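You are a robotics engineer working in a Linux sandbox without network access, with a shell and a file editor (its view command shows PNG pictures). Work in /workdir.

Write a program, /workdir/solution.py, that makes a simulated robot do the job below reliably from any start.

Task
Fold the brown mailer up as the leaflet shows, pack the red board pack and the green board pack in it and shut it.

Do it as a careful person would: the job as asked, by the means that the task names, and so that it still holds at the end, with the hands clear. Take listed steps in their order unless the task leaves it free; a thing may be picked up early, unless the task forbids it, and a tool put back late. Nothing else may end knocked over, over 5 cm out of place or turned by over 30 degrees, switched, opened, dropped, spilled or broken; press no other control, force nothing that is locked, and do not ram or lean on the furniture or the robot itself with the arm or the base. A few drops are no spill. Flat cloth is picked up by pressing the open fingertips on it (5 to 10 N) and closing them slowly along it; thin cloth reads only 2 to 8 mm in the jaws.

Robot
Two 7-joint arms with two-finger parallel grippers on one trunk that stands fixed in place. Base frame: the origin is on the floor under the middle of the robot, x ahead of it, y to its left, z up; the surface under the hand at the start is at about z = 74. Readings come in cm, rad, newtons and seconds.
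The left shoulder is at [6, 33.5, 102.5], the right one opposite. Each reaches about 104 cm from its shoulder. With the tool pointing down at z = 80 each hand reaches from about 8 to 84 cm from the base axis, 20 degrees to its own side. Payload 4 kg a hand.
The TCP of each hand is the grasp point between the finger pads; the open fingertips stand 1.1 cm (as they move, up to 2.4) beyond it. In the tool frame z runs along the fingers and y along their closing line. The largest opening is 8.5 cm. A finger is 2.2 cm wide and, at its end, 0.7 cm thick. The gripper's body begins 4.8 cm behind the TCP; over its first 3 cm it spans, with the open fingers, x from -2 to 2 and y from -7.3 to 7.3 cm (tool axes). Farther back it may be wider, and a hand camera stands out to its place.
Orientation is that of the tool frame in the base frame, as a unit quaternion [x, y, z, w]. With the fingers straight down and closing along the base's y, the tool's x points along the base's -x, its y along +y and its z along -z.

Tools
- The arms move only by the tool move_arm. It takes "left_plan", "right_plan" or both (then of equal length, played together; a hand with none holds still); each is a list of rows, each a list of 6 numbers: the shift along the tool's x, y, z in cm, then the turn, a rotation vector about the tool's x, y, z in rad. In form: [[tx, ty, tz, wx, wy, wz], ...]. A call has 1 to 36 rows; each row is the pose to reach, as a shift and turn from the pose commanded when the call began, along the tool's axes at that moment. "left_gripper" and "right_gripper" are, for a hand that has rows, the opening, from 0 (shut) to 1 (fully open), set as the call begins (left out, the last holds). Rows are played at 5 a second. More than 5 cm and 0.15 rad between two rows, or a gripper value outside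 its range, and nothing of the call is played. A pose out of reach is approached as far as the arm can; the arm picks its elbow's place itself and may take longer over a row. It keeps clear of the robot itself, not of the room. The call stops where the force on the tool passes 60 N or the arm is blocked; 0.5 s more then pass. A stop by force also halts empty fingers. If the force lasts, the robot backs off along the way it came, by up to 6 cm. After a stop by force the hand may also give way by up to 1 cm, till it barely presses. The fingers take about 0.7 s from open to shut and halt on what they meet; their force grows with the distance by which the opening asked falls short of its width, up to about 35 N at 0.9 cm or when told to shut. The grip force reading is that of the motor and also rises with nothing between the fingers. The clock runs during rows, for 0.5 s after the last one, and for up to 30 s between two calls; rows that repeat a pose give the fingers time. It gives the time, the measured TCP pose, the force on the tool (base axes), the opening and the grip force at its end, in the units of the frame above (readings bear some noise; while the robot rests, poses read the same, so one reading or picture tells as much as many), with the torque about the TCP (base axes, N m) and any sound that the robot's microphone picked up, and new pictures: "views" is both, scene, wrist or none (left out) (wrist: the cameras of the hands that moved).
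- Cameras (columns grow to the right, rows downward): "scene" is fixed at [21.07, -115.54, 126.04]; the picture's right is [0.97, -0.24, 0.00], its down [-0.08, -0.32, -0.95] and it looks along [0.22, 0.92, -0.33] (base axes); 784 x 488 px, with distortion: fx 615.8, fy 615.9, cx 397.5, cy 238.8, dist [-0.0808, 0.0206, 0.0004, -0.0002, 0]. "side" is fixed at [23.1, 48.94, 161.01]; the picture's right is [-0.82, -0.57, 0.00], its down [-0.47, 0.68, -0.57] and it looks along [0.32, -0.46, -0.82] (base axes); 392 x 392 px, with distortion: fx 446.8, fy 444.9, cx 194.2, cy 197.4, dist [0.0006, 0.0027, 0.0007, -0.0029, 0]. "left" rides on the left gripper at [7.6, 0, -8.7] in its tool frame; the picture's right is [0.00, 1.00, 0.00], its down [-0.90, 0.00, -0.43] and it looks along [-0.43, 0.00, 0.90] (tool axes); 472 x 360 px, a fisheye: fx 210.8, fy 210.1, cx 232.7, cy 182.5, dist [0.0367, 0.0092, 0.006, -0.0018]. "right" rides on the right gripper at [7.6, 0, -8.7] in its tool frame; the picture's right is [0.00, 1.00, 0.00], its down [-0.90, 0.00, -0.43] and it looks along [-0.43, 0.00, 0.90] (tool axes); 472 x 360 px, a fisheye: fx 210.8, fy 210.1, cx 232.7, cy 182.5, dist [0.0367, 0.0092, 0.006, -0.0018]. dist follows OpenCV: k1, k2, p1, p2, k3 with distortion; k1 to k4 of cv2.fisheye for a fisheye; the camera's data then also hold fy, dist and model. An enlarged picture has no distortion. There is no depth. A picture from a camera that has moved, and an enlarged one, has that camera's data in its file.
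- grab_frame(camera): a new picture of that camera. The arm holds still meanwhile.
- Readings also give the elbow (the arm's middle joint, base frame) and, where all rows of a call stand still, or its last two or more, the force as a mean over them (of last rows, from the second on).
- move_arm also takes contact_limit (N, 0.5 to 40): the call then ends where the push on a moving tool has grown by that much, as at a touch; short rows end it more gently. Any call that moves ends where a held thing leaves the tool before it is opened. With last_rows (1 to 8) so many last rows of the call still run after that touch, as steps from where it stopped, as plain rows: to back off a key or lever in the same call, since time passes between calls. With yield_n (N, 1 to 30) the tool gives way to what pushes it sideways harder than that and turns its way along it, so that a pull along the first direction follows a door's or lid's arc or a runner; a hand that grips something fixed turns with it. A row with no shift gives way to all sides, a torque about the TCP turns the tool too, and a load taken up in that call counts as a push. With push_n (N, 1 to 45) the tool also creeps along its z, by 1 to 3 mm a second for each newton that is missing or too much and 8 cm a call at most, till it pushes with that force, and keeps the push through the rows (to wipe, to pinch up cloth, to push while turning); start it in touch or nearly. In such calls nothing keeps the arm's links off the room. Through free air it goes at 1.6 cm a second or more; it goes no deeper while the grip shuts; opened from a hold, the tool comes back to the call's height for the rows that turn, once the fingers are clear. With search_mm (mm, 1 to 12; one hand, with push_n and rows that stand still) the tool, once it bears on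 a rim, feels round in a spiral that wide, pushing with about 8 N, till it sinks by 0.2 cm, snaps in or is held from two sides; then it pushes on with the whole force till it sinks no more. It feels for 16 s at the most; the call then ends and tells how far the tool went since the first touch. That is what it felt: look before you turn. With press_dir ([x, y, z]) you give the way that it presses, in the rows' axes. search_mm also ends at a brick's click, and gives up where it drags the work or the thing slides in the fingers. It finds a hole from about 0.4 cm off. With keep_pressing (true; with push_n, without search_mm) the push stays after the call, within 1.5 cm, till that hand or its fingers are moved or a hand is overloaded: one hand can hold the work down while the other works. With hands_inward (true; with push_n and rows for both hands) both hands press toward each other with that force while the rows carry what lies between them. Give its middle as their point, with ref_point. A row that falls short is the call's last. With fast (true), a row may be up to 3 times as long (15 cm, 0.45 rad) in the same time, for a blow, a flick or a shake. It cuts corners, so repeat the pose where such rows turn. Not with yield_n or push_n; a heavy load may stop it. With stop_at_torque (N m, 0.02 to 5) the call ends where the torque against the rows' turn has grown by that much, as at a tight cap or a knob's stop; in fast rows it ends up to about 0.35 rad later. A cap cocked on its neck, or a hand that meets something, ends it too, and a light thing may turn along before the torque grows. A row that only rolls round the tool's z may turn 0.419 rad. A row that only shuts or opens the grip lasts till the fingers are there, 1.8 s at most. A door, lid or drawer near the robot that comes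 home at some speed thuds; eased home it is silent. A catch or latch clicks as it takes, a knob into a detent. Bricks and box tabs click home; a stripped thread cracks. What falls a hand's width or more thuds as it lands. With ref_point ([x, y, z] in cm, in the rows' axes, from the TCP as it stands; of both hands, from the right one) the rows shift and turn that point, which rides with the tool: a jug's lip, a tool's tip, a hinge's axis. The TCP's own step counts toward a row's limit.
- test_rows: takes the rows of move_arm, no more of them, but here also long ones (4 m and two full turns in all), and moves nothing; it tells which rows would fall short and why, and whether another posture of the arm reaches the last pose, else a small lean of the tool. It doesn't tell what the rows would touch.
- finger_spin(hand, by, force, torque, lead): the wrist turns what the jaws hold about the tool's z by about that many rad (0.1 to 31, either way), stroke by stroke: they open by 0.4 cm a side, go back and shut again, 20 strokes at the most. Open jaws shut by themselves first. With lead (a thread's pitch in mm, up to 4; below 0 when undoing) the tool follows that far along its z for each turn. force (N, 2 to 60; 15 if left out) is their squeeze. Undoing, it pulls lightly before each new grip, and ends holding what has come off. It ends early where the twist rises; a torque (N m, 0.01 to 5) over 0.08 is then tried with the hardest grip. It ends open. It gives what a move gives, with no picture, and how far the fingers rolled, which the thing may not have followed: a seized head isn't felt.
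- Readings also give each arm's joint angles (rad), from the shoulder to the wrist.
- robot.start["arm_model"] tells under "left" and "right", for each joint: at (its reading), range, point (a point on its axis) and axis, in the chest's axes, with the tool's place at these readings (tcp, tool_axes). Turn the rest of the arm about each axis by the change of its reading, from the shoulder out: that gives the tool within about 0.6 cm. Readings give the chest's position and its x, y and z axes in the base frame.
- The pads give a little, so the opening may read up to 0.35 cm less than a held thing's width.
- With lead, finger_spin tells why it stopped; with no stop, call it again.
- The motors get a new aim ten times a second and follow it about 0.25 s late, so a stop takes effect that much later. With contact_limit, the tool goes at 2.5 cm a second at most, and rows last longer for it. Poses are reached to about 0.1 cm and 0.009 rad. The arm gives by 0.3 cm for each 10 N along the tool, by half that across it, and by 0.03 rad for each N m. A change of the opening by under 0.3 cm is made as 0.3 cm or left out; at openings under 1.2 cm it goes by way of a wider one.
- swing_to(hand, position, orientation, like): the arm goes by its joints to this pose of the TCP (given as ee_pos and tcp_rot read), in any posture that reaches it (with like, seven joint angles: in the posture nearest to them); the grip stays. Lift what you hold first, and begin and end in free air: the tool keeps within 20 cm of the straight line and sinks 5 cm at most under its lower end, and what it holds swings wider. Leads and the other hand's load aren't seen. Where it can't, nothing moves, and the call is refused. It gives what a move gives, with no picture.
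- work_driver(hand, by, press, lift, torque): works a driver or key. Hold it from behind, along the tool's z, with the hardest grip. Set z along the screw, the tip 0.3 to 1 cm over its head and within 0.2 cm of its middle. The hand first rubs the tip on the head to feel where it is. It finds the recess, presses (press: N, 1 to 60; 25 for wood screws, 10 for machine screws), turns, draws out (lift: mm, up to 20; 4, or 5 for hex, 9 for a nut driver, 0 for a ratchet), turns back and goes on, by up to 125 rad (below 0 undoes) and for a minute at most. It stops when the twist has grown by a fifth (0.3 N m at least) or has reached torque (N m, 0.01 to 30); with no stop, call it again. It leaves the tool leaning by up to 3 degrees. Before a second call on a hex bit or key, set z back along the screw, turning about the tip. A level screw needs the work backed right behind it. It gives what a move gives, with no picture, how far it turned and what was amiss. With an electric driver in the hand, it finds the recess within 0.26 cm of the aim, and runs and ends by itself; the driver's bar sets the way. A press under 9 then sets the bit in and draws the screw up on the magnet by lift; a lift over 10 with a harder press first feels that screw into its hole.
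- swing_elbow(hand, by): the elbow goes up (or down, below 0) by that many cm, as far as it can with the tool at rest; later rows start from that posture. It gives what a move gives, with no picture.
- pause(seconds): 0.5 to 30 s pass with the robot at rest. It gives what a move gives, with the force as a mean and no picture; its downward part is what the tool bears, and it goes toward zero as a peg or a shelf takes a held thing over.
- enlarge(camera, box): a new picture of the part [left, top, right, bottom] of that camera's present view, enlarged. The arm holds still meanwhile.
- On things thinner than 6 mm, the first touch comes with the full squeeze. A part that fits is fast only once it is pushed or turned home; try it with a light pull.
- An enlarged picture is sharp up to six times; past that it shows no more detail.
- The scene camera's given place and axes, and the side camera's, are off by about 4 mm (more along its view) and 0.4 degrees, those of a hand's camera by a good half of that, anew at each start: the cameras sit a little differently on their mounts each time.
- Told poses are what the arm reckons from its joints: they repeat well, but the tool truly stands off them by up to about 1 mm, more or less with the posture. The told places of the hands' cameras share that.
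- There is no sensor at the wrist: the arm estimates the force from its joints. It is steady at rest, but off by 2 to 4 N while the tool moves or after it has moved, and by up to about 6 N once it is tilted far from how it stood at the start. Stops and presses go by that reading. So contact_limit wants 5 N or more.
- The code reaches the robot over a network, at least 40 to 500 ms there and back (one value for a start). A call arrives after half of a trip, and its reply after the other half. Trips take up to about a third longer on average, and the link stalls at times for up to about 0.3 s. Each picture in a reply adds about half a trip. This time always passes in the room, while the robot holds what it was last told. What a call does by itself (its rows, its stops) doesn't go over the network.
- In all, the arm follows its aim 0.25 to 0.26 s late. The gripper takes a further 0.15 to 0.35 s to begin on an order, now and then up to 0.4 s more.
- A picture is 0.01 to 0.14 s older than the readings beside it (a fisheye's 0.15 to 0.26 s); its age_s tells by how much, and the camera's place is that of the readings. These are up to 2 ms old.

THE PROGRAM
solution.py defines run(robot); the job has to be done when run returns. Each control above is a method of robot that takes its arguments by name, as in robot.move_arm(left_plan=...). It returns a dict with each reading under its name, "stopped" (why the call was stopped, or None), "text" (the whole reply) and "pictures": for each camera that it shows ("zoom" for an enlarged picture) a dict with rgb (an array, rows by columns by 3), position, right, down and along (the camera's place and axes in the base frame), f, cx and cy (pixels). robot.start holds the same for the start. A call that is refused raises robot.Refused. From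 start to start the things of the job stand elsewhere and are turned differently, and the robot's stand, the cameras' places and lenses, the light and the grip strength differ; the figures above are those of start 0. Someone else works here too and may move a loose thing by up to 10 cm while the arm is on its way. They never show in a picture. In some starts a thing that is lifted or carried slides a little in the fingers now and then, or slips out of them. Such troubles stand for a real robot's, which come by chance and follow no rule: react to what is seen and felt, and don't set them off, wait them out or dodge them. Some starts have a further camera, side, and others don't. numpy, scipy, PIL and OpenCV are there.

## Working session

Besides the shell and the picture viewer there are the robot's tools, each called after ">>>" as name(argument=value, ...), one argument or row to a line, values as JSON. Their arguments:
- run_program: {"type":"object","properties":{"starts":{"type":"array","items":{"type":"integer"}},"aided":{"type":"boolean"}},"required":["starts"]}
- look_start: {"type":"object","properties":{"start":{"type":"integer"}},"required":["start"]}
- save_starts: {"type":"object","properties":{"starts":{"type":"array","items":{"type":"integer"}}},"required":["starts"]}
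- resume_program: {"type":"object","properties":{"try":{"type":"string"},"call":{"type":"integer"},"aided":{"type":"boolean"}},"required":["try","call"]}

Start 0 reads:
time_s: 0.0
left_ee_pos: [44.27, 12.41, 104.11]
left_tcp_rot: [-0.001, 1.0, 0.0, 0.0]
left_wrist_force: [0.0, 0.0, 0.0]
left_torque: [0.0, 0.0, 0.0]
left_opening: 8.5
left_gripper_force: 0.1
left_joint angles: [0.052, 0.382, -0.641, 1.482, 0.23, 1.354, 2.433]
left_elbow: [21.29, 32.92, 141.7]
right_ee_pos: [49.71, -21.96, 97.63]
right_tcp_rot: [-0.001, 1.0, 0.0, 0.0]
right_wrist_force: [0.0, 0.0, 0.0]
right_torque: [0.0, 0.0, 0.0]
right_opening: 8.5
right_gripper_force: 0.2
right_joint angles: [-0.365, 0.592, -0.993, 1.566, 0.511, 1.265, 2.435]
right_elbow: [27.21, -42.0, 137.71]
chest position: [-0.02, 0.02, 102.5]
chest axes: [[1.0, 0.0004, 0.0], [-0.0004, 1.0, 0.0], [0.0, 0.0, 1.0]]
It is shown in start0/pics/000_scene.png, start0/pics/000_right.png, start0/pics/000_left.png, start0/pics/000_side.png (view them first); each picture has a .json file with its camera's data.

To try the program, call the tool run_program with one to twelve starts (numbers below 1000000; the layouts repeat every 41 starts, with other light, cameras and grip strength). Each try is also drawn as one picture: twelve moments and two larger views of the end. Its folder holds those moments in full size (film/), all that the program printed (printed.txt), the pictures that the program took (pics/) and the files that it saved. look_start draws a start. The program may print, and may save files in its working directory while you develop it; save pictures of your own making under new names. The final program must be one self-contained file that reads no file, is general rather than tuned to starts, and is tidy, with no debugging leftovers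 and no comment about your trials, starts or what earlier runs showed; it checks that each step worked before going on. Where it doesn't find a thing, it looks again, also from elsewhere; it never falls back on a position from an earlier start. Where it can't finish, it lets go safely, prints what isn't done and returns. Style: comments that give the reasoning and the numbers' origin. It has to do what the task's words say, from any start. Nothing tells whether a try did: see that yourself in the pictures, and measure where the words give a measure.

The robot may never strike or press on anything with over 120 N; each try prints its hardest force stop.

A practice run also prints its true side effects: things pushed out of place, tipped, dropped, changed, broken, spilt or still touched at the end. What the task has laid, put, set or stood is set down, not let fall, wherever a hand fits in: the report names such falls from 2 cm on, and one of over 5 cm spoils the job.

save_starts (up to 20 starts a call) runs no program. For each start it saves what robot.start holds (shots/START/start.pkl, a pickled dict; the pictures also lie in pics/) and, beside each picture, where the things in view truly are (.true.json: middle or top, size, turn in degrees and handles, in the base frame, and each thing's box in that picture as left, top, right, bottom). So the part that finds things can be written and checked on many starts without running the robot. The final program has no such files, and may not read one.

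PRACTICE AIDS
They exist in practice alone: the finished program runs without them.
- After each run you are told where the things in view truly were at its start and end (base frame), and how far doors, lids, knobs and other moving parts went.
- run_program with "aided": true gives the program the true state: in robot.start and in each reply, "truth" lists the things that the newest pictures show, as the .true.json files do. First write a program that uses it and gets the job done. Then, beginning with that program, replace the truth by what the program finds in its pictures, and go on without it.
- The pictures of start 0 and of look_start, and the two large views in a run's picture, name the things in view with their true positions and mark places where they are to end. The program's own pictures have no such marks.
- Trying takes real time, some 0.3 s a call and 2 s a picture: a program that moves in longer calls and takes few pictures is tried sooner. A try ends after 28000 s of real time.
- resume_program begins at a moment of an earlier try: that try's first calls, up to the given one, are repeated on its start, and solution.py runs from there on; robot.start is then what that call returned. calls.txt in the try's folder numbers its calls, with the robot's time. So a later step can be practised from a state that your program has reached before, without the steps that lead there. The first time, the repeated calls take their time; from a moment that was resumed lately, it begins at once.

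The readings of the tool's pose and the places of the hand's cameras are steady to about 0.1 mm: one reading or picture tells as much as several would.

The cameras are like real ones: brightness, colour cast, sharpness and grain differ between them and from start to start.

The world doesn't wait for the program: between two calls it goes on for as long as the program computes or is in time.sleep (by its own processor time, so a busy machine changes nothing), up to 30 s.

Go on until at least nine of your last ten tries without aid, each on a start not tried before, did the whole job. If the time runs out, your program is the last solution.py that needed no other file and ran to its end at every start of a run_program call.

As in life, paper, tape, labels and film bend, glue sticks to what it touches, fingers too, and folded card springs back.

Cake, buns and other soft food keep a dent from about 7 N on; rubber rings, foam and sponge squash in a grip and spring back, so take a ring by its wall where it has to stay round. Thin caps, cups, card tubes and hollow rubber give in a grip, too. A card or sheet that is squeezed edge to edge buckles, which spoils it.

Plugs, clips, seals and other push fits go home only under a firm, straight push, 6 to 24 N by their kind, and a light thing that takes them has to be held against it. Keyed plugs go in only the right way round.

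```bash
cd /workdir; ls -laR . | head -60; cat start0/pics/*.json; nproc; free -g
```

```text
.:
total 16
drwxr-xr-x  4 agent agent 4096 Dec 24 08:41 .
drwxr-xr-x 22 root  root  4096 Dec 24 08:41 ..
drwxr-xr-x  2 agent agent 4096 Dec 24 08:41 pics
drwxr-xr-x  3 agent agent 4096 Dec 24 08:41 start0

./pics:
total 8
drwxr-xr-x 2 agent agent 4096 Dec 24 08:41 .
drwxr-xr-x 4 agent agent 4096 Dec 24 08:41 ..

./start0:
total 12
drwxr-xr-x 3 agent agent 4096 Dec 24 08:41 .
drwxr-xr-x 4 agent agent 4096 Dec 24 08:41 ..
drwxr-xr-x 2 agent agent 4096 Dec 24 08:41 pics

./start0/pics:
total 1368
drwxr-xr-x 2 agent agent   4096 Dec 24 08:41 .
drwxr-xr-x 3 agent agent   4096 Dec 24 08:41 ..
-rw-r--r-- 1 agent agent    270 Jan  1  1970 000_left.json
-rw-r--r-- 1 agent agent 250644 Jan  1  1970 000_left.png
-rw-r--r-- 1 agent agent    271 Jan  1  1970 000_right.json
-rw-r--r-- 1 agent agent 285207 Jan  1  1970 000_right.png
-rw-r--r-- 1 agent agent    274 Jan  1  1970 000_scene.json
-rw-r--r-- 1 agent agent 587718 Jan  1  1970 000_scene.png
-rw-r--r-- 1 agent agent    274 Jan  1  1970 000_side.json
-rw-r--r-- 1 agent agent 245760 Jan  1  1970 000_side.png
{"position": [36.73, 12.28, 112.87], "right": [-0.0008, 1.0, -0.0018], "down": [0.9024, 0.0015, 0.4308], "along": [0.4308, -0.0013, -0.9024], "f": 210.8, "cx": 232.7, "cy": 182.5, "fy": 210.1, "dist": [0.0367, 0.0092, 0.006, -0.0018], "model": "fisheye", "age_s": 0.167}{"position": [42.13, -21.94, 106.35], "right": [-0.0007, 1.0, -0.0011], "down": [0.9025, 0.0011, 0.4309], "along": [0.4309, -0.0007, -0.9025], "f": 210.8, "cx": 232.7, "cy": 182.5, "fy": 210.1, "dist": [0.0367, 0.0092, 0.006, -0.0018], "model": "fisheye", "age_s": 0.251}{"position": [21.07, -115.54, 126.04], "right": [0.9718, -0.2359, 0.0], "down": [-0.0767, -0.3158,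 -0.9457], "along": [0.2231, 0.919, -0.325], "f": 615.8, "cx": 397.5, "cy": 238.8, "fy": 615.9, "dist": [-0.0808, 0.0206, 0.0004, -0.0002, 0], "model": "radial", "age_s": 0.08}{"position": [23.1, 48.94, 161.01], "right": [-0.8204, -0.5718, 0.0], "down": [-0.4717, 0.6768, -0.5652], "along": [0.3232, -0.4637, -0.8249], "f": 446.8, "cx": 194.2, "cy": 197.4, "fy": 444.9, "dist": [0.0006, 0.0027, 0.0007, -0.0029, 0], "model": "radial", "age_s": 0.085}2
               total        used        free      shared  buff/cache   available
Mem:               3           0           3           0           0           3
Swap:              0           0           0
```

View /workdir/start0/pics/000_scene.png

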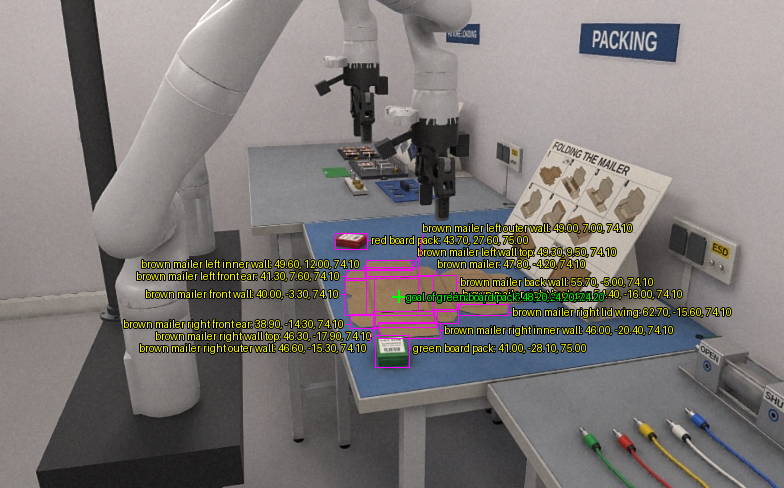

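View /workdir/start0/pics/000_side.png

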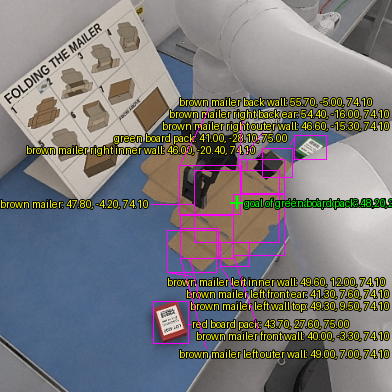

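View /workdir/start0/pics/000_left.png

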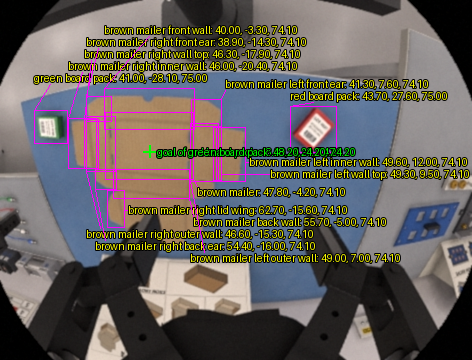

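View /workdir/start0/pics/000_right.png

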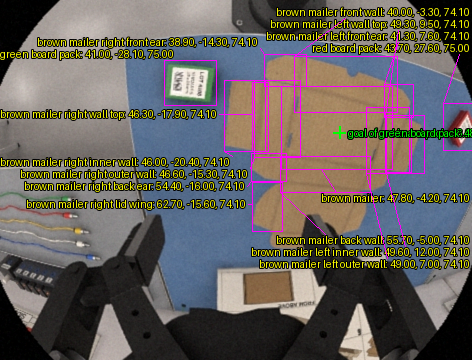

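>>> save_starts(
  starts=[0,1,2,3,4,5,6,7,8,9,10,11,12,13,14,15,16,17,18,19],
)

```text
shots/0: start.pkl, pics/000_scene.true.json, pics/000_right.true.json, pics/000_left.true.json, pics/000_side.true.json
shots/1: start.pkl, pics/000_scene.true.json, pics/000_right.true.json, pics/000_left.true.json, pics/000_side.true.json
shots/2: start.pkl, pics/000_scene.true.json, pics/000_right.true.json, pics/000_left.true.json, pics/000_side.true.json
shots/3: start.pkl, pics/000_scene.true.json, pics/000_right.true.json, pics/000_left.true.json, pics/000_side.true.json
shots/4: start.pkl, pics/000_scene.true.json, pics/000_right.true.json, pics/000_left.true.json, pics/000_side.true.json
shots/5: start.pkl, pics/000_scene.true.json, pics/000_right.true.json, pics/000_left.true.json, pics/000_side.true.json
shots/6: start.pkl, pics/000_scene.true.json, pics/000_right.true.json, pics/000_left.true.json, pics/000_side.true.json
shots/7: start.pkl, pics/000_scene.true.json, pics/000_right.true.json, pics/000_left.true.json, pics/000_side.true.json
shots/8: start.pkl, pics/000_scene.true.json, pics/000_right.true.json, pics/000_left.true.json, pics/000_side.true.json
shots/9: start.pkl, pics/000_scene.true.json, pics/000_right.true.json, pics/000_left.true.json, pics/000_side.true.json
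shots/10: start.pkl, pics/000_scene.true.json, pics/000_right.true.json, pics/000_left.true.json, pics/000_side.true.json
shots/11: start.pkl, pics/000_scene.true.json, pics/000_right.true.json, pics/000_left.true.json, pics/000_side.true.json
shots/12: start.pkl, pics/000_scene.true.json, pics/000_right.true.json, pics/000_left.true.json, pics/000_side.true.json
shots/13: start.pkl, pics/000_scene.true.json, pics/000_right.true.json, pics/000_left.true.json, pics/000_side.true.json
shots/14: start.pkl, pics/000_scene.true.json, pics/000_right.true.json, pics/000_left.true.json, pics/000_side.true.json
shots/15: start.pkl, pics/000_scene.true.json, pics/000_right.true.json, pics/000_left.true.json, pics/000_side.true.json
shots/16: start.pkl, pics/000_scene.true.json, pics/000_right.true.json, pics/000_left.true.json, pics/000_side.true.json
shots/17: start.pkl, pics/000_scene.true.json, pics/000_right.true.json, pics/000_left.true.json, pics/000_side.true.json
shots/18: start.pkl, pics/000_scene.true.json, pics/000_right.true.json, pics/000_left.true.json, pics/000_side.true.json
shots/19: start.pkl, pics/000_scene.true.json, pics/000_right.true.json, pics/000_left.true.json, pics/000_side.true.json
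```

```bash
cd /workdir; ls shots/0/pics; for c in scene right left side; do echo $c; python3 -c "
import json,sys
d=json.load(open('shots/0/pics/000_$c.true.json'))
print(type(d))
for t in (d if isinstance(d,list) else d.items()): print(t)
"; done; python3 -c "
import pickle
d=pickle.load(open('shots/0/start.pkl','rb'))
for k,v in d.items():
    if k!='pictures': print(k,v)
print({k:list(v.keys()) for k,v in d['pictures'].items()})
"; python3 --version; pip list 2>/dev/null
```

```text
000_left.json
000_left.png
000_left.true.json
000_right.json
000_right.png
000_right.true.json
000_scene.json
000_scene.png
000_scene.true.json
000_side.json
000_side.png
000_side.true.json
scene
<class 'dict'>
('time_s', 0.0)
('things', [{'name': 'brown mailer', 'centre': [47.8, -4.2, 74.1], 'size': [17.6, 11.2, 0.2], 'yaw': -96.0, 'tilt': 0, 'foot_top_z': [74.0, 74.2], 'box': [366, 276, 433, 315]}, {'name': 'red board pack', 'centre': [43.7, 27.6, 75.0], 'size': [5.0, 6.8, 2.1], 'yaw': 54.0, 'tilt': 0, 'foot_top_z': [74.0, 76.1], 'box': [335, 233, 367, 249]}, {'name': 'brown mailer inside', 'top': [48.2, -4.2, 74.2], 'size': [13.7, 8.6], 'yaw': -96.0}, {'name': 'green board pack', 'centre': [41.0, -28.1, 75.0], 'size': [5.0, 6.8, 2.1], 'yaw': -8.0, 'tilt': 0, 'foot_top_z': [74.0, 76.1], 'box': [375, 335, 409, 367]}, {'name': 'brown mailer right inner wall', 'centre': [46.0, -20.4, 74.1], 'handles': [[45.9, -21.9, 74.1]], 'moves': 'turns', 'axis': [-0.99, 0.11, 0.0], 'pivot': [46.3, -18.1, 74.1], 'now': 0.0, 'shut_open': [90.0, 0.0], 'box': [378, 323, 440, 338]}, {'name': 'brown mailer right wall top', 'centre': [46.3, -17.9, 74.1], 'moves': 'turns', 'axis': [-0.99, 0.11, 0.0], 'pivot': [46.3, -17.6, 74.1], 'now': 0.0, 'shut_open': [90.0, 0.0], 'box': [378, 322, 436, 327]}, {'name': 'brown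 mailer right outer wall', 'centre': [46.6, -15.3, 74.1], 'moves': 'turns', 'axis': [-0.99, 0.11, 0.0], 'pivot': [46.9, -13.0, 74.1], 'now': -0.0, 'shut_open': [90.0, 0.0], 'box': [373, 311, 437, 327]}, {'name': 'brown mailer right back ear', 'centre': [54.4, -16.0, 74.1], 'handles': [[53.8, -17.9, 74.1]], 'moves': 'turns', 'axis': [-0.99, 0.11, 0.0], 'pivot': [54.8, -13.6, 74.1], 'now': 0.0, 'shut_open': [90.0, 0.0], 'box': [434, 309, 458, 323]}, {'name': 'brown mailer right front ear', 'centre': [38.9, -14.3, 74.1], 'handles': [[39.1, -16.3, 74.1]], 'moves': 'turns', 'axis': [-0.99, 0.11, 0.0], 'pivot': [38.9, -11.8, 74.1], 'now': -0.0, 'shut_open': [90.0, 0.0], 'box': [350, 314, 375, 328]}, {'name': 'brown mailer right lid wing', 'centre': [62.7, -15.6, 74.1], 'handles': [[63.8, -17.1, 74.1]], 'moves': 'turns', 'axis': [-0.99, 0.11, 0.0], 'pivot': [62.6, -13.8, 74.1], 'now': 0.0, 'shut_open': [90.0, 0.0], 'box': [458, 304, 508, 315]}, {'name': 'brown mailer back wall', 'centre': [55.7, -5.0, 74.1], 'moves': 'turns', 'axis': [-0.11, -0.99, 0.0], 'pivot': [53.4, -4.8, 74.1], 'now': -0.0, 'shut_open': [90.0, 0.0], 'box': [418, 275, 456, 311]}, {'name': 'brown mailer left inner wall', 'centre': [49.6, 12.0, 74.1], 'handles': [[49.8, 13.6, 74.1]], 'moves': 'turns', 'axis': [0.99, -0.11, 0.0], 'pivot': [49.4, 9.7, 74.1], 'now': 0.0, 'shut_open': [90.0, 0.0], 'box': [366, 260, 413, 269]}, {'name': 'brown mailer left front ear', 'centre': [41.3, 7.6, 74.1], 'handles': [[41.9, 9.5, 74.1]], 'moves': 'turns', 'axis': [0.99, -0.11, 0.0], 'pivot': [40.8, 5.2, 74.1], 'now': -0.0, 'shut_open': [90.0, 0.0], 'box': [346, 270, 366, 280]}, {'name': 'brown mailer left wall top', 'centre': [49.3, 9.5, 74.1], 'moves': 'turns', 'axis': [0.99, -0.11, 0.0], 'pivot': [49.3, 9.3, 74.1], 'now':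 0.0, 'shut_open': [90.0, 0.0], 'box': [366, 267, 413, 270]}, {'name': 'brown mailer left outer wall', 'centre': [49.0, 7.0, 74.1], 'moves': 'turns', 'axis': [0.99, -0.11, 0.0], 'pivot': [48.8, 4.6, 74.1], 'now': -0.0, 'shut_open': [90.0, 0.0], 'box': [365, 267, 418, 278]}, {'name': 'brown mailer front wall', 'centre': [40.0, -3.3, 74.1], 'moves': 'turns', 'axis': [0.11, 0.99, 0.0], 'pivot': [42.3, -3.6, 74.1], 'now': 0.0, 'shut_open': [90.0, 0.0], 'box': [345, 278, 374, 315]}])
right
<class 'dict'>
('time_s', 0.0)
('things', [{'name': 'brown mailer', 'centre': [47.8, -4.2, 74.1], 'size': [17.6, 11.2, 0.2], 'yaw': -96.0, 'tilt': 0, 'foot_top_z': [74.0, 74.2], 'box': [281, 86, 392, 169]}, {'name': 'red board pack', 'centre': [43.7, 27.6, 75.0], 'size': [5.0, 6.8, 2.1], 'yaw': 54.0, 'tilt': 0, 'foot_top_z': [74.0, 76.1], 'box': [443, 103, 476, 150]}, {'name': 'brown mailer inside', 'top': [48.2, -4.2, 74.2], 'size': [13.7, 8.6], 'yaw': -96.0}, {'name': 'green board pack', 'centre': [41.0, -28.1, 75.0], 'size': [5.0, 6.8, 2.1], 'yaw': -8.0, 'tilt': 0, 'foot_top_z': [74.0, 76.1], 'box': [164, 60, 216, 105]}, {'name': 'brown mailer right inner wall', 'centre': [46.0, -20.4, 74.1], 'handles': [[45.9, -21.9, 74.1]], 'moves': 'turns', 'axis': [-0.99, 0.11, 0.0], 'pivot': [46.3, -18.1, 74.1], 'now': 0.0, 'shut_open': [90.0, 0.0], 'box': [224, 80, 265, 151]}, {'name': 'brown mailer right wall top', 'centre': [46.3, -17.9, 74.1], 'moves': 'turns', 'axis': [-0.99, 0.11, 0.0], 'pivot': [46.3, -17.6, 74.1], 'now': 0.0, 'shut_open': [90.0, 0.0], 'box': [252, 82, 268, 151]}, {'name': 'brown mailer right outer wall', 'centre': [46.6, -15.3, 74.1], 'moves': 'turns', 'axis': [-0.99, 0.11, 0.0], 'pivot': [46.9, -13.0, 74.1], 'now': -0.0, 'shut_open': [90.0, 0.0], 'box': [254, 80, 300, 157]},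 {'name': 'brown mailer right back ear', 'centre': [54.4, -16.0, 74.1], 'handles': [[53.8, -17.9, 74.1]], 'moves': 'turns', 'axis': [-0.99, 0.11, 0.0], 'pivot': [54.8, -13.6, 74.1], 'now': 0.0, 'shut_open': [90.0, 0.0], 'box': [251, 153, 286, 181]}, {'name': 'brown mailer right front ear', 'centre': [38.9, -14.3, 74.1], 'handles': [[39.1, -16.3, 74.1]], 'moves': 'turns', 'axis': [-0.99, 0.11, 0.0], 'pivot': [38.9, -11.8, 74.1], 'now': -0.0, 'shut_open': [90.0, 0.0], 'box': [264, 54, 306, 86]}, {'name': 'brown mailer right lid wing', 'centre': [62.7, -15.6, 74.1], 'handles': [[63.8, -17.1, 74.1]], 'moves': 'turns', 'axis': [-0.99, 0.11, 0.0], 'pivot': [62.6, -13.8, 74.1], 'now': 0.0, 'shut_open': [90.0, 0.0], 'box': [252, 182, 282, 231]}, {'name': 'brown mailer back wall', 'centre': [55.7, -5.0, 74.1], 'moves': 'turns', 'axis': [-0.11, -0.99, 0.0], 'pivot': [53.4, -4.8, 74.1], 'now': -0.0, 'shut_open': [90.0, 0.0], 'box': [280, 156, 370, 192]}, {'name': 'brown mailer left inner wall', 'centre': [49.6, 12.0, 74.1], 'handles': [[49.8, 13.6, 74.1]], 'moves': 'turns', 'axis': [0.99, -0.11, 0.0], 'pivot': [49.4, 9.7, 74.1], 'now': 0.0, 'shut_open': [90.0, 0.0], 'box': [386, 115, 424, 173]}, {'name': 'brown mailer left front ear', 'centre': [41.3, 7.6, 74.1], 'handles': [[41.9, 9.5, 74.1]], 'moves': 'turns', 'axis': [0.99, -0.11, 0.0], 'pivot': [40.8, 5.2, 74.1], 'now': -0.0, 'shut_open': [90.0, 0.0], 'box': [384, 84, 413, 117]}, {'name': 'brown mailer left wall top', 'centre': [49.3, 9.5, 74.1], 'moves': 'turns', 'axis': [0.99, -0.11, 0.0], 'pivot': [49.3, 9.3, 74.1], 'now': 0.0, 'shut_open': [90.0, 0.0], 'box': [385, 115, 411, 172]}, {'name': 'brown mailer left outer wall', 'centre': [49.0, 7.0, 74.1], 'moves': 'turns', 'axis': [0.99, -0.11, 0.0], 'pivot': [48.8, 4.6, 74.1],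 'now': -0.0, 'shut_open': [90.0, 0.0], 'box': [366, 107, 409, 173]}, {'name': 'brown mailer front wall', 'centre': [40.0, -3.3, 74.1], 'moves': 'turns', 'axis': [0.11, 0.99, 0.0], 'pivot': [42.3, -3.6, 74.1], 'now': 0.0, 'shut_open': [90.0, 0.0], 'box': [294, 56, 397, 112]}])
left
<class 'dict'>
('time_s', 0.0)
('things', [{'name': 'brown mailer', 'centre': [47.8, -4.2, 74.1], 'size': [17.6, 11.2, 0.2], 'yaw': -96.0, 'tilt': 0, 'foot_top_z': [74.0, 74.2], 'box': [105, 112, 193, 179]}, {'name': 'red board pack', 'centre': [43.7, 27.6, 75.0], 'size': [5.0, 6.8, 2.1], 'yaw': 54.0, 'tilt': 0, 'foot_top_z': [74.0, 76.1], 'box': [290, 106, 336, 152]}, {'name': 'brown mailer inside', 'top': [48.2, -4.2, 74.2], 'size': [13.7, 8.6], 'yaw': -96.0}, {'name': 'green board pack', 'centre': [41.0, -28.1, 75.0], 'size': [5.0, 6.8, 2.1], 'yaw': -8.0, 'tilt': 0, 'foot_top_z': [74.0, 76.1], 'box': [34, 110, 67, 143]}, {'name': 'brown mailer right inner wall', 'centre': [46.0, -20.4, 74.1], 'handles': [[45.9, -21.9, 74.1]], 'moves': 'turns', 'axis': [-0.99, 0.11, 0.0], 'pivot': [46.3, -18.1, 74.1], 'now': 0.0, 'shut_open': [90.0, 0.0], 'box': [68, 118, 96, 168]}, {'name': 'brown mailer right wall top', 'centre': [46.3, -17.9, 74.1], 'moves': 'turns', 'axis': [-0.99, 0.11, 0.0], 'pivot': [46.3, -17.6, 74.1], 'now': 0.0, 'shut_open': [90.0, 0.0], 'box': [84, 119, 98, 168]}, {'name': 'brown mailer right outer wall', 'centre': [46.6, -15.3, 74.1], 'moves': 'turns', 'axis': [-0.99, 0.11, 0.0], 'pivot': [46.9, -13.0, 74.1], 'now': -0.0, 'shut_open': [90.0, 0.0], 'box': [86, 116, 115, 171]}, {'name': 'brown mailer right back ear', 'centre': [54.4, -16.0, 74.1], 'handles': [[53.8, -17.9, 74.1]], 'moves': 'turns', 'axis': [-0.99, 0.11, 0.0], 'pivot': [54.8, -13.6, 74.1], 'now': 0.0, 'shut_open': [90.0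, 0.0], 'box': [95, 169, 116, 189]}, {'name': 'brown mailer right front ear', 'centre': [38.9, -14.3, 74.1], 'handles': [[39.1, -16.3, 74.1]], 'moves': 'turns', 'axis': [-0.99, 0.11, 0.0], 'pivot': [38.9, -11.8, 74.1], 'now': -0.0, 'shut_open': [90.0, 0.0], 'box': [86, 96, 111, 121]}, {'name': 'brown mailer right lid wing', 'centre': [62.7, -15.6, 74.1], 'handles': [[63.8, -17.1, 74.1]], 'moves': 'turns', 'axis': [-0.99, 0.11, 0.0], 'pivot': [62.6, -13.8, 74.1], 'now': 0.0, 'shut_open': [90.0, 0.0], 'box': [107, 190, 124, 227]}, {'name': 'brown mailer back wall', 'centre': [55.7, -5.0, 74.1], 'moves': 'turns', 'axis': [-0.11, -0.99, 0.0], 'pivot': [53.4, -4.8, 74.1], 'now': -0.0, 'shut_open': [90.0, 0.0], 'box': [113, 169, 189, 198]}, {'name': 'brown mailer left inner wall', 'centre': [49.6, 12.0, 74.1], 'handles': [[49.8, 13.6, 74.1]], 'moves': 'turns', 'axis': [0.99, -0.11, 0.0], 'pivot': [49.4, 9.7, 74.1], 'now': 0.0, 'shut_open': [90.0, 0.0], 'box': [216, 127, 245, 181]}, {'name': 'brown mailer left front ear', 'centre': [41.3, 7.6, 74.1], 'handles': [[41.9, 9.5, 74.1]], 'moves': 'turns', 'axis': [0.99, -0.11, 0.0], 'pivot': [40.8, 5.2, 74.1], 'now': -0.0, 'shut_open': [90.0, 0.0], 'box': [191, 99, 221, 126]}, {'name': 'brown mailer left wall top', 'centre': [49.3, 9.5, 74.1], 'moves': 'turns', 'axis': [0.99, -0.11, 0.0], 'pivot': [49.3, 9.3, 74.1], 'now': 0.0, 'shut_open': [90.0, 0.0], 'box': [213, 127, 221, 180]}, {'name': 'brown mailer left outer wall', 'centre': [49.0, 7.0, 74.1], 'moves': 'turns', 'axis': [0.99, -0.11, 0.0], 'pivot': [48.8, 4.6, 74.1], 'now': -0.0, 'shut_open': [90.0, 0.0], 'box': [190, 123, 218, 181]}, {'name': 'brown mailer front wall', 'centre': [40.0, -3.3, 74.1], 'moves': 'turns', 'axis': [0.11, 0.99, 0.0], 'pivot': [42.3, -3.6, 74.1], 'now':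 0.0, 'shut_open': [90.0, 0.0], 'box': [104, 88, 194, 129]}])
side
<class 'dict'>
('time_s', 0.0)
('things', [{'name': 'brown mailer', 'centre': [47.8, -4.2, 74.1], 'size': [17.6, 11.2, 0.2], 'yaw': -96.0, 'tilt': 0, 'foot_top_z': [74.0, 74.2], 'box': [194, 170, 279, 242]}, {'name': 'red board pack', 'centre': [43.7, 27.6, 75.0], 'size': [5.0, 6.8, 2.1], 'yaw': 54.0, 'tilt': 0, 'foot_top_z': [74.0, 76.1], 'box': [153, 301, 188, 343]}, {'name': 'brown mailer inside', 'top': [48.2, -4.2, 74.2], 'size': [13.7, 8.6], 'yaw': -96.0}, {'name': 'green board pack', 'centre': [41.0, -28.1, 75.0], 'size': [5.0, 6.8, 2.1], 'yaw': -8.0, 'tilt': 0, 'foot_top_z': [74.0, 76.1], 'box': [294, 135, 326, 159]}, {'name': 'brown mailer right inner wall', 'centre': [46.0, -20.4, 74.1], 'handles': [[45.9, -21.9, 74.1]], 'moves': 'turns', 'axis': [-0.99, 0.11, 0.0], 'pivot': [46.3, -18.1, 74.1], 'now': 0.0, 'shut_open': [90.0, 0.0], 'box': [262, 148, 292, 177]}, {'name': 'brown mailer right wall top', 'centre': [46.3, -17.9, 74.1], 'moves': 'turns', 'axis': [-0.99, 0.11, 0.0], 'pivot': [46.3, -17.6, 74.1], 'now': 0.0, 'shut_open': [90.0, 0.0]}, {'name': 'brown mailer right outer wall', 'centre': [46.6, -15.3, 74.1], 'moves': 'turns', 'axis': [-0.99, 0.11, 0.0], 'pivot': [46.9, -13.0, 74.1], 'now': -0.0, 'shut_open': [90.0, 0.0], 'box': [241, 159, 284, 193]}, {'name': 'brown mailer right back ear', 'centre': [54.4, -16.0, 74.1], 'handles': [[53.8, -17.9, 74.1]], 'moves': 'turns', 'axis': [-0.99, 0.11, 0.0], 'pivot': [54.8, -13.6, 74.1], 'now': 0.0, 'shut_open': [90.0, 0.0], 'box': [238, 159, 247, 170]}, {'name': 'brown mailer right front ear', 'centre': [38.9, -14.3, 74.1], 'handles': [[39.1, -16.3, 74.1]], 'moves': 'turns', 'axis': [-0.99, 0.11, 0.0], 'pivot': [38.9, -11.8, 74.1], 'now': -0.0, 'shut_open':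 [90.0, 0.0]}, {'name': 'brown mailer right lid wing', 'centre': [62.7, -15.6, 74.1], 'handles': [[63.8, -17.1, 74.1]], 'moves': 'turns', 'axis': [-0.99, 0.11, 0.0], 'pivot': [62.6, -13.8, 74.1], 'now': 0.0, 'shut_open': [90.0, 0.0]}, {'name': 'brown mailer back wall', 'centre': [55.7, -5.0, 74.1], 'moves': 'turns', 'axis': [-0.11, -0.99, 0.0], 'pivot': [53.4, -4.8, 74.1], 'now': -0.0, 'shut_open': [90.0, 0.0], 'box': [179, 165, 240, 214]}, {'name': 'brown mailer left inner wall', 'centre': [49.6, 12.0, 74.1], 'handles': [[49.8, 13.6, 74.1]], 'moves': 'turns', 'axis': [0.99, -0.11, 0.0], 'pivot': [49.4, 9.7, 74.1], 'now': 0.0, 'shut_open': [90.0, 0.0], 'box': [167, 230, 216, 272]}, {'name': 'brown mailer left front ear', 'centre': [41.3, 7.6, 74.1], 'handles': [[41.9, 9.5, 74.1]], 'moves': 'turns', 'axis': [0.99, -0.11, 0.0], 'pivot': [40.8, 5.2, 74.1], 'now': -0.0, 'shut_open': [90.0, 0.0], 'box': [220, 242, 249, 266]}, {'name': 'brown mailer left wall top', 'centre': [49.3, 9.5, 74.1], 'moves': 'turns', 'axis': [0.99, -0.11, 0.0], 'pivot': [49.3, 9.3, 74.1], 'now': 0.0, 'shut_open': [90.0, 0.0], 'box': [180, 228, 218, 258]}, {'name': 'brown mailer left outer wall', 'centre': [49.0, 7.0, 74.1], 'moves': 'turns', 'axis': [0.99, -0.11, 0.0], 'pivot': [48.8, 4.6, 74.1], 'now': -0.0, 'shut_open': [90.0, 0.0], 'box': [180, 215, 233, 258]}, {'name': 'brown mailer front wall', 'centre': [40.0, -3.3, 74.1], 'moves': 'turns', 'axis': [0.11, 0.99, 0.0], 'pivot': [42.3, -3.6, 74.1], 'now': 0.0, 'shut_open': [90.0, 0.0], 'box': [233, 194, 284, 255]}])
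stopped None
text time_s: 0.0
left_ee_pos: [44.27, 12.41, 104.11]
left_tcp_rot: [-0.001, 1.0, 0.0, 0.0]
left_wrist_force: [0.0, 0.0, 0.0]
left_torque: [0.0, 0.0, 0.0]
left_opening: 8.5
left_gripper_force: 0.1
left_joint angles: [0.052, 0.382, -0.641, 1.482, 0.23, 1.354, 2.433]
left_elbow: [21.29, 32.92, 141.7]
right_ee_pos: [49.71, -21.96, 97.63]
right_tcp_rot: [-0.001, 1.0, 0.0, 0.0]
right_wrist_force: [0.0, 0.0, 0.0]
right_torque: [0.0, 0.0, 0.0]
right_opening: 8.5
right_gripper_force: 0.2
right_joint angles: [-0.365, 0.592, -0.993, 1.566, 0.511, 1.265, 2.435]
right_elbow: [27.21, -42.0, 137.71]
chest position: [-0.02, 0.02, 102.5]
chest axes: [[1.0, 0.0004, 0.0], [-0.0004, 1.0, 0.0], [0.0, 0.0, 1.0]]
time_s 0.0
left_ee_pos [44.27, 12.41, 104.11]
left_tcp_rot [-0.001, 1.0, 0.0, 0.0]
left_wrist_force [0.0, 0.0, 0.0]
left_torque [0.0, 0.0, 0.0]
left_opening 8.5
left_gripper_force 0.1
left_joint angles [0.052, 0.382, -0.641, 1.482, 0.23, 1.354, 2.433]
left_elbow [21.29, 32.92, 141.7]
right_ee_pos [49.71, -21.96, 97.63]
right_tcp_rot [-0.001, 1.0, 0.0, 0.0]
right_wrist_force [0.0, 0.0, 0.0]
right_torque [0.0, 0.0, 0.0]
right_opening 8.5
right_gripper_force 0.2
right_joint angles [-0.365, 0.592, -0.993, 1.566, 0.511, 1.265, 2.435]
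right_elbow [27.21, -42.0, 137.71]
chest position [-0.02, 0.02, 102.5]
chest axes [[1.0, 0.0004, 0.0], [-0.0004, 1.0, 0.0], [0.0, 0.0, 1.0]]
arm_model {'left': {'at': [0.05184, 0.38223, -0.64106, 1.48109, 0.23021, 1.3542, 2.43351], 'range': [[-3.05433, 3.05433], [-2.19911, 2.19911], [-3.05433, 3.05433], [0.03491, 2.53073], [-3.05433, 3.05433], [-2.04204, 2.04204], [-3.05433, 3.05433]], 'point': [[6.0, 33.0, -12.84], [6.03, 33.54, 0.0], [13.9, 33.77, 19.52], [21.36, 32.87, 39.18], [36.45, 19.14, 34.85], [44.3, 12.4, 32.58], [44.29, 12.38, 15.83]], 'axis': [[0.0, 0.0, -1.0], [0.0519, 0.9987, 0.0], [0.3725, -0.0194, 0.9278], [0.5956, 0.7717, -0.2231], [0.7422, -0.6349, -0.2146], [0.65, 0.7599, -0.0001], [0.0001, -0.0003, -1.0]], 'slides': [False, False, False, False, False, False, False], 'tcp': [44.29, 12.38, 1.63], 'tool_axes': [[-1.0, -0.0005, -0.0001], [-0.0005, 1.0, -0.0003], [0.0001, -0.0003, -1.0]]}, 'right': {'at': [-0.36425, 0.59149, -0.99292, 1.56521, 0.51138, 1.26589, 2.43473], 'range': [[-3.05433, 3.05433], [-2.19911, 2.19911], [-3.05433, 3.05433], [0.03491, 2.53073], [-3.05433, 3.05433], [-2.04204, 2.04204], [-3.05433, 3.05433]], 'point': [[6.0, -33.0, -12.84], [5.81, -33.5, 0.0], [16.54, -38.28, 17.46], [27.21, -41.97, 35.22], [42.04, -28.57, 29.27], [49.71, -21.99, 26.09], [49.7, -21.97, 9.35]], 'axis': [[0.0, 0.0, 1.0], [0.3563, 0.9344, 0.0], [-0.521, 0.1987, -0.8301], [-0.455, 0.7581, 0.4671], [-0.7251, -0.62, 0.2999], [-0.6498, 0.7601, 0.0002], [-0.0001, -0.0003, 1.0]], 'slides': [False, False, False, False, False, False, False], 'tcp': [49.7, -21.97, -4.86], 'tool_axes': [[-1.0, -0.0005, -0.0001], [-0.0005, 1.0, 0.0003], [0.0001, 0.0003, -1.0]]}}
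{'scene': ['position', 'right', 'down', 'along', 'f', 'cx', 'cy', 'fy', 'dist', 'model', 'age_s', 'rgb'], 'right': ['position', 'right', 'down', 'along', 'f', 'cx', 'cy', 'fy', 'dist', 'model', 'age_s', 'rgb'], 'left': ['position', 'right', 'down', 'along', 'f', 'cx', 'cy', 'fy', 'dist', 'model', 'age_s', 'rgb'], 'side': ['position', 'right', 'down', 'along', 'f', 'cx', 'cy', 'fy', 'dist', 'model', 'age_s', 'rgb']}
Python 3.13.15
```

View /workdir/shots/0/pics/000_scene.png

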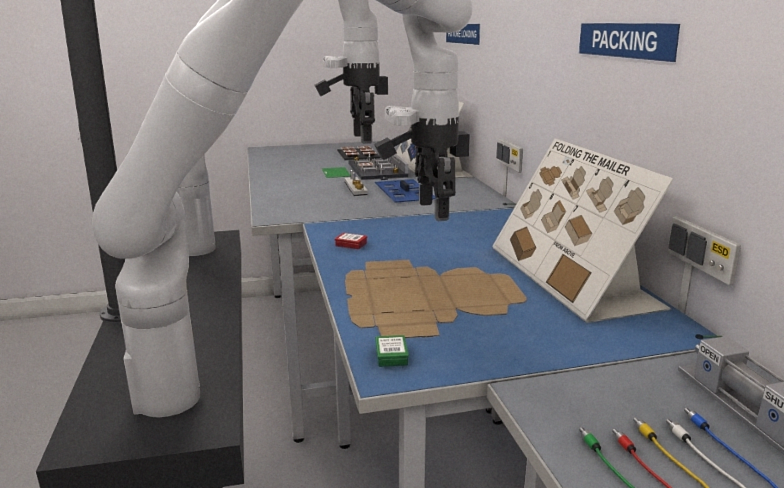

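```bash
cd /workdir; cat > summ.py <<'E'
import json,glob,sys,pickle,numpy as np,os
def truth(s):
    T={}
    for f in glob.glob(f'shots/{s}/pics/*.true.json'):
        for t in json.load(open(f))['things']: T[t['name']]=t
    return T
if __name__=='__main__':
  names=set()
  for s in sorted(map(int,os.listdir('shots'))):
    T=truth(s); names|=set(T)
    m=T['brown mailer']; d=pickle.load(open(f'shots/{s}/start.pkl','rb'))
    print(s,m['centre'],m['size'],m['yaw'],'|',[(k[:5],T[k]['centre'][:2],T[k]['size'],T[k]['yaw']) for k in T if 'mailer' not in k],list(d['pictures'])[3:])
  print(sorted(names))
E
python3 summ.py; python3 -c "
from PIL import Image
W=Image.new('RGB',(392*4,244*4))
for i in range(16):
    W.paste(Image.open(f'shots/{i+1}/pics/000_scene.png').resize((392,244),Image.LANCZOS),((i%4)*392,(i//4)*244))
W.save('pics/ov.png')"; python3 -c "import numpy,scipy,cv2;print(numpy.__version__,scipy.__version__,cv2.__version__)"; python3 -c "import mujoco"; python3 -c "import matplotlib"; which gcc g++
```

```text
0 [47.8, -4.2, 74.1] [17.6, 11.2, 0.2] -96.0 | [('red b', [43.7, 27.6], [5.0, 6.8, 2.1], 54.0), ('green', [41.0, -28.1], [5.0, 6.8, 2.1], -8.0)] ['side']
1 [64.9, -6.5, 74.1] [17.6, 11.2, 0.2] 79.0 | [('red b', [77.1, 14.2], [5.0, 6.8, 2.1], -142.0), ('green', [62.4, -39.3], [5.0, 6.8, 2.1], 122.0)] ['side']
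2 [44.7, 13.1, 74.1] [17.6, 11.2, 0.2] 21.0 | [('red b', [55.1, 44.5], [5.0, 6.8, 2.1], -110.0), ('green', [52.7, -15.8], [5.0, 6.8, 2.1], 47.0)] ['side']
3 [44.7, 15.9, 74.1] [17.6, 11.2, 0.2] 128.0 | [('red b', [48.9, 41.7], [5.0, 6.8, 2.1], 162.0), ('green', [53.3, -26.9], [5.0, 6.8, 2.1], 165.0)] ['side']
4 [54.8, -3.5, 74.1] [17.6, 11.2, 0.2] -48.0 | [('red b', [50.2, 26.5], [5.0, 6.8, 2.1], 130.0), ('green', [63.3, -35.5], [5.0, 6.8, 2.1], 46.0)] ['side']
5 [59.5, 0.7, 74.1] [17.6, 11.2, 0.2] 69.0 | [('red b', [63.5, 36.9], [5.0, 6.8, 2.1], 117.0), ('green', [63.2, -23.5], [5.0, 6.8, 2.1], -151.0)] ['side']
6 [58.7, 3.6, 74.1] [17.6, 11.2, 0.2] -169.0 | [('red b', [64.1, 26.3], [5.0, 6.8, 2.1], -66.0), ('green', [66.8, -28.7], [5.0, 6.8, 2.1], -40.0)] ['side']
7 [57.5, 12.3, 74.1] [17.6, 11.2, 0.2] -146.0 | [('red b', [69.8, 32.1], [5.0, 6.8, 2.1], -114.0), ('green', [46.4, -14.9], [5.0, 6.8, 2.1], 30.0)] ['side']
8 [58.7, 16.3, 74.1] [17.6, 11.2, 0.2] -160.0 | [('red b', [55.3, 45.5], [5.0, 6.8, 2.1], -176.0), ('green', [59.5, -19.6], [5.0, 6.8, 2.1], -82.0)] ['side']
9 [60.8, 1.3, 74.1] [17.6, 11.2, 0.2] 173.0 | [('red b', [60.4, 25.9], [5.0, 6.8, 2.1], 139.0), ('green', [50.8, -28.3], [5.0, 6.8, 2.1], 34.0)] ['side']
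10 [50.3, -2.5, 74.1] [17.6, 11.2, 0.2] -121.0 | [('red b', [45.1, 21.5], [5.0, 6.8, 2.1], -21.0), ('green', [68.6, -23.5], [5.0, 6.8, 2.1], -166.0)] ['side']
11 [51.9, -0.8, 74.1] [17.6, 11.2, 0.2] -69.0 | [('red b', [40.8, 25.9], [5.0, 6.8, 2.1], -125.0), ('green', [66.5, -19.2], [5.0, 6.8, 2.1], -158.0)] ['side']
12 [60.6, -3.5, 74.1] [17.6, 11.2, 0.2] -80.0 | [('red b', [61.6, 29.8], [5.0, 6.8, 2.1], -24.0), ('green', [69.3, -29.8], [5.0, 6.8, 2.1], 99.0)] ['side']
13 [61.0, 15.8, 74.1] [17.6, 11.2, 0.2] -55.0 | [('red b', [64.9, 40.4], [5.0, 6.8, 2.1], -178.0), ('green', [71.6, -11.9], [5.0, 6.8, 2.1], 20.0), ('green', [71.2, -56.6], [1.4, 1.4, 4.5], 0.0), ('red h', [75.4, -58.1], [1.4, 1.4, 4.5], 0.0)] ['side']
14 [68.2, 10.6, 74.1] [17.6, 11.2, 0.2] 47.0 | [('red b', [76.2, 30.7], [5.0, 6.8, 2.1], 69.0), ('green', [61.7, -17.2], [5.0, 6.8, 2.1], 125.0)] ['side']
15 [56.7, -10.8, 74.1] [17.6, 11.2, 0.2] -3.0 | [('red b', [66.0, 18.8], [5.0, 6.8, 2.1], 40.0), ('green', [61.7, -39.3], [5.0, 6.8, 2.1], 102.0)] ['side']
16 [56.7, 0.8, 74.1] [17.6, 11.2, 0.2] 36.0 | [('red b', [51.3, 27.6], [5.0, 6.8, 2.1], -111.0), ('green', [77.8, -19.8], [5.0, 6.8, 2.1], -63.0)] ['side']
17 [60.1, -7.0, 74.1] [17.6, 11.2, 0.2] 160.0 | [('red b', [61.8, 28.8], [5.0, 6.8, 2.1], -81.0), ('green', [74.7, -31.1], [5.0, 6.8, 2.1], -132.0)] ['side']
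18 [48.7, -4.5, 74.1] [17.6, 11.2, 0.2] 59.0 | [('red b', [44.8, 27.5], [5.0, 6.8, 2.1], -95.0), ('green', [53.4, -22.8], [5.0, 6.8, 2.1], 98.0), ('leafl', [76.0, 6.5], [42.0, 19.3, 26.5], -84.0)] ['side']
19 [61.5, 2.2, 74.1] [17.6, 11.2, 0.2] 102.0 | [('red b', [64.9, 30.1], [5.0, 6.8, 2.1], -136.0), ('green', [54.9, -31.6], [5.0, 6.8, 2.1], -113.0), ('locat', [54.5, 75.7], [1.0, 1.0, 4.4], 90.0), ('pin h', [54.5, 73.0], [19.0, 4.5, 1.6], -90.0)] ['side']
['brown mailer', 'brown mailer back wall', 'brown mailer front wall', 'brown mailer inside', 'brown mailer left back ear', 'brown mailer left front ear', 'brown mailer left inner wall', 'brown mailer left lid wing', 'brown mailer left outer wall', 'brown mailer left wall top', 'brown mailer lid', 'brown mailer right back ear', 'brown mailer right front ear', 'brown mailer right inner wall', 'brown mailer right lid wing', 'brown mailer right outer wall', 'brown mailer right wall top', 'brown mailer tuck flap', 'green board pack', 'green hose plug', 'leaflet', 'locating pin', 'pin holder', 'red board pack', 'red hose plug']
2.3.5 1.16.1 4.12.0Traceback (most recent call last):
  File "<string>", line 1, in <module>
    import matplotlib
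ModuleNotFoundError: No module named 'matplotlib'
which: no gcc in (/usr/local/sbin:/usr/local/bin:/usr/sbin:/usr/bin:/sbin:/bin)
which: no g++ in (/usr/local/sbin:/usr/local/bin:/usr/sbin:/usr/bin:/sbin:/bin)
```

View /workdir/pics/ov.png

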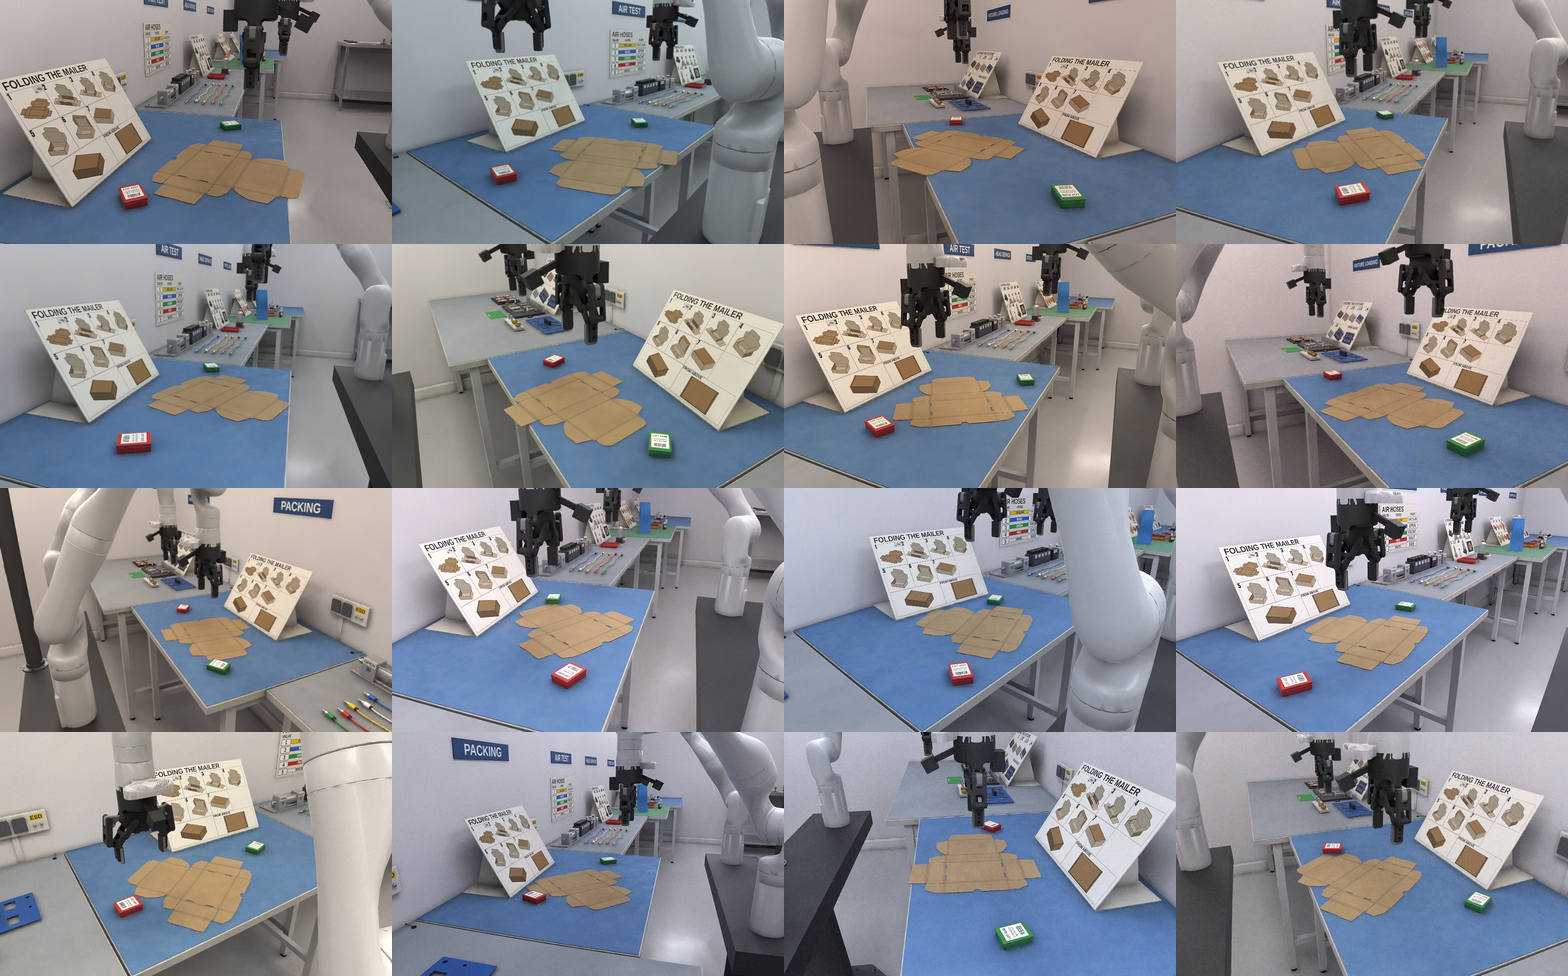

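```bash
cd /workdir; cat > solution.py <<'E'
import numpy as np, json
from PIL import Image
def run(robot):
    s=robot.start
    print([k for k in s])
    for t in s['truth']: print(t)
    for i,b in enumerate([[0,110,160,260],[120,110,280,260],[0,220,160,370],[120,220,310,410],[300,270,620,420]]):
        r=robot.enlarge(camera='scene',box=b)
        print(r['pictures']['zoom']['rgb'].shape, [k for k in r])
    print([m for m in dir(robot) if not m.startswith('_')])
E
```

```text
(no output)
```

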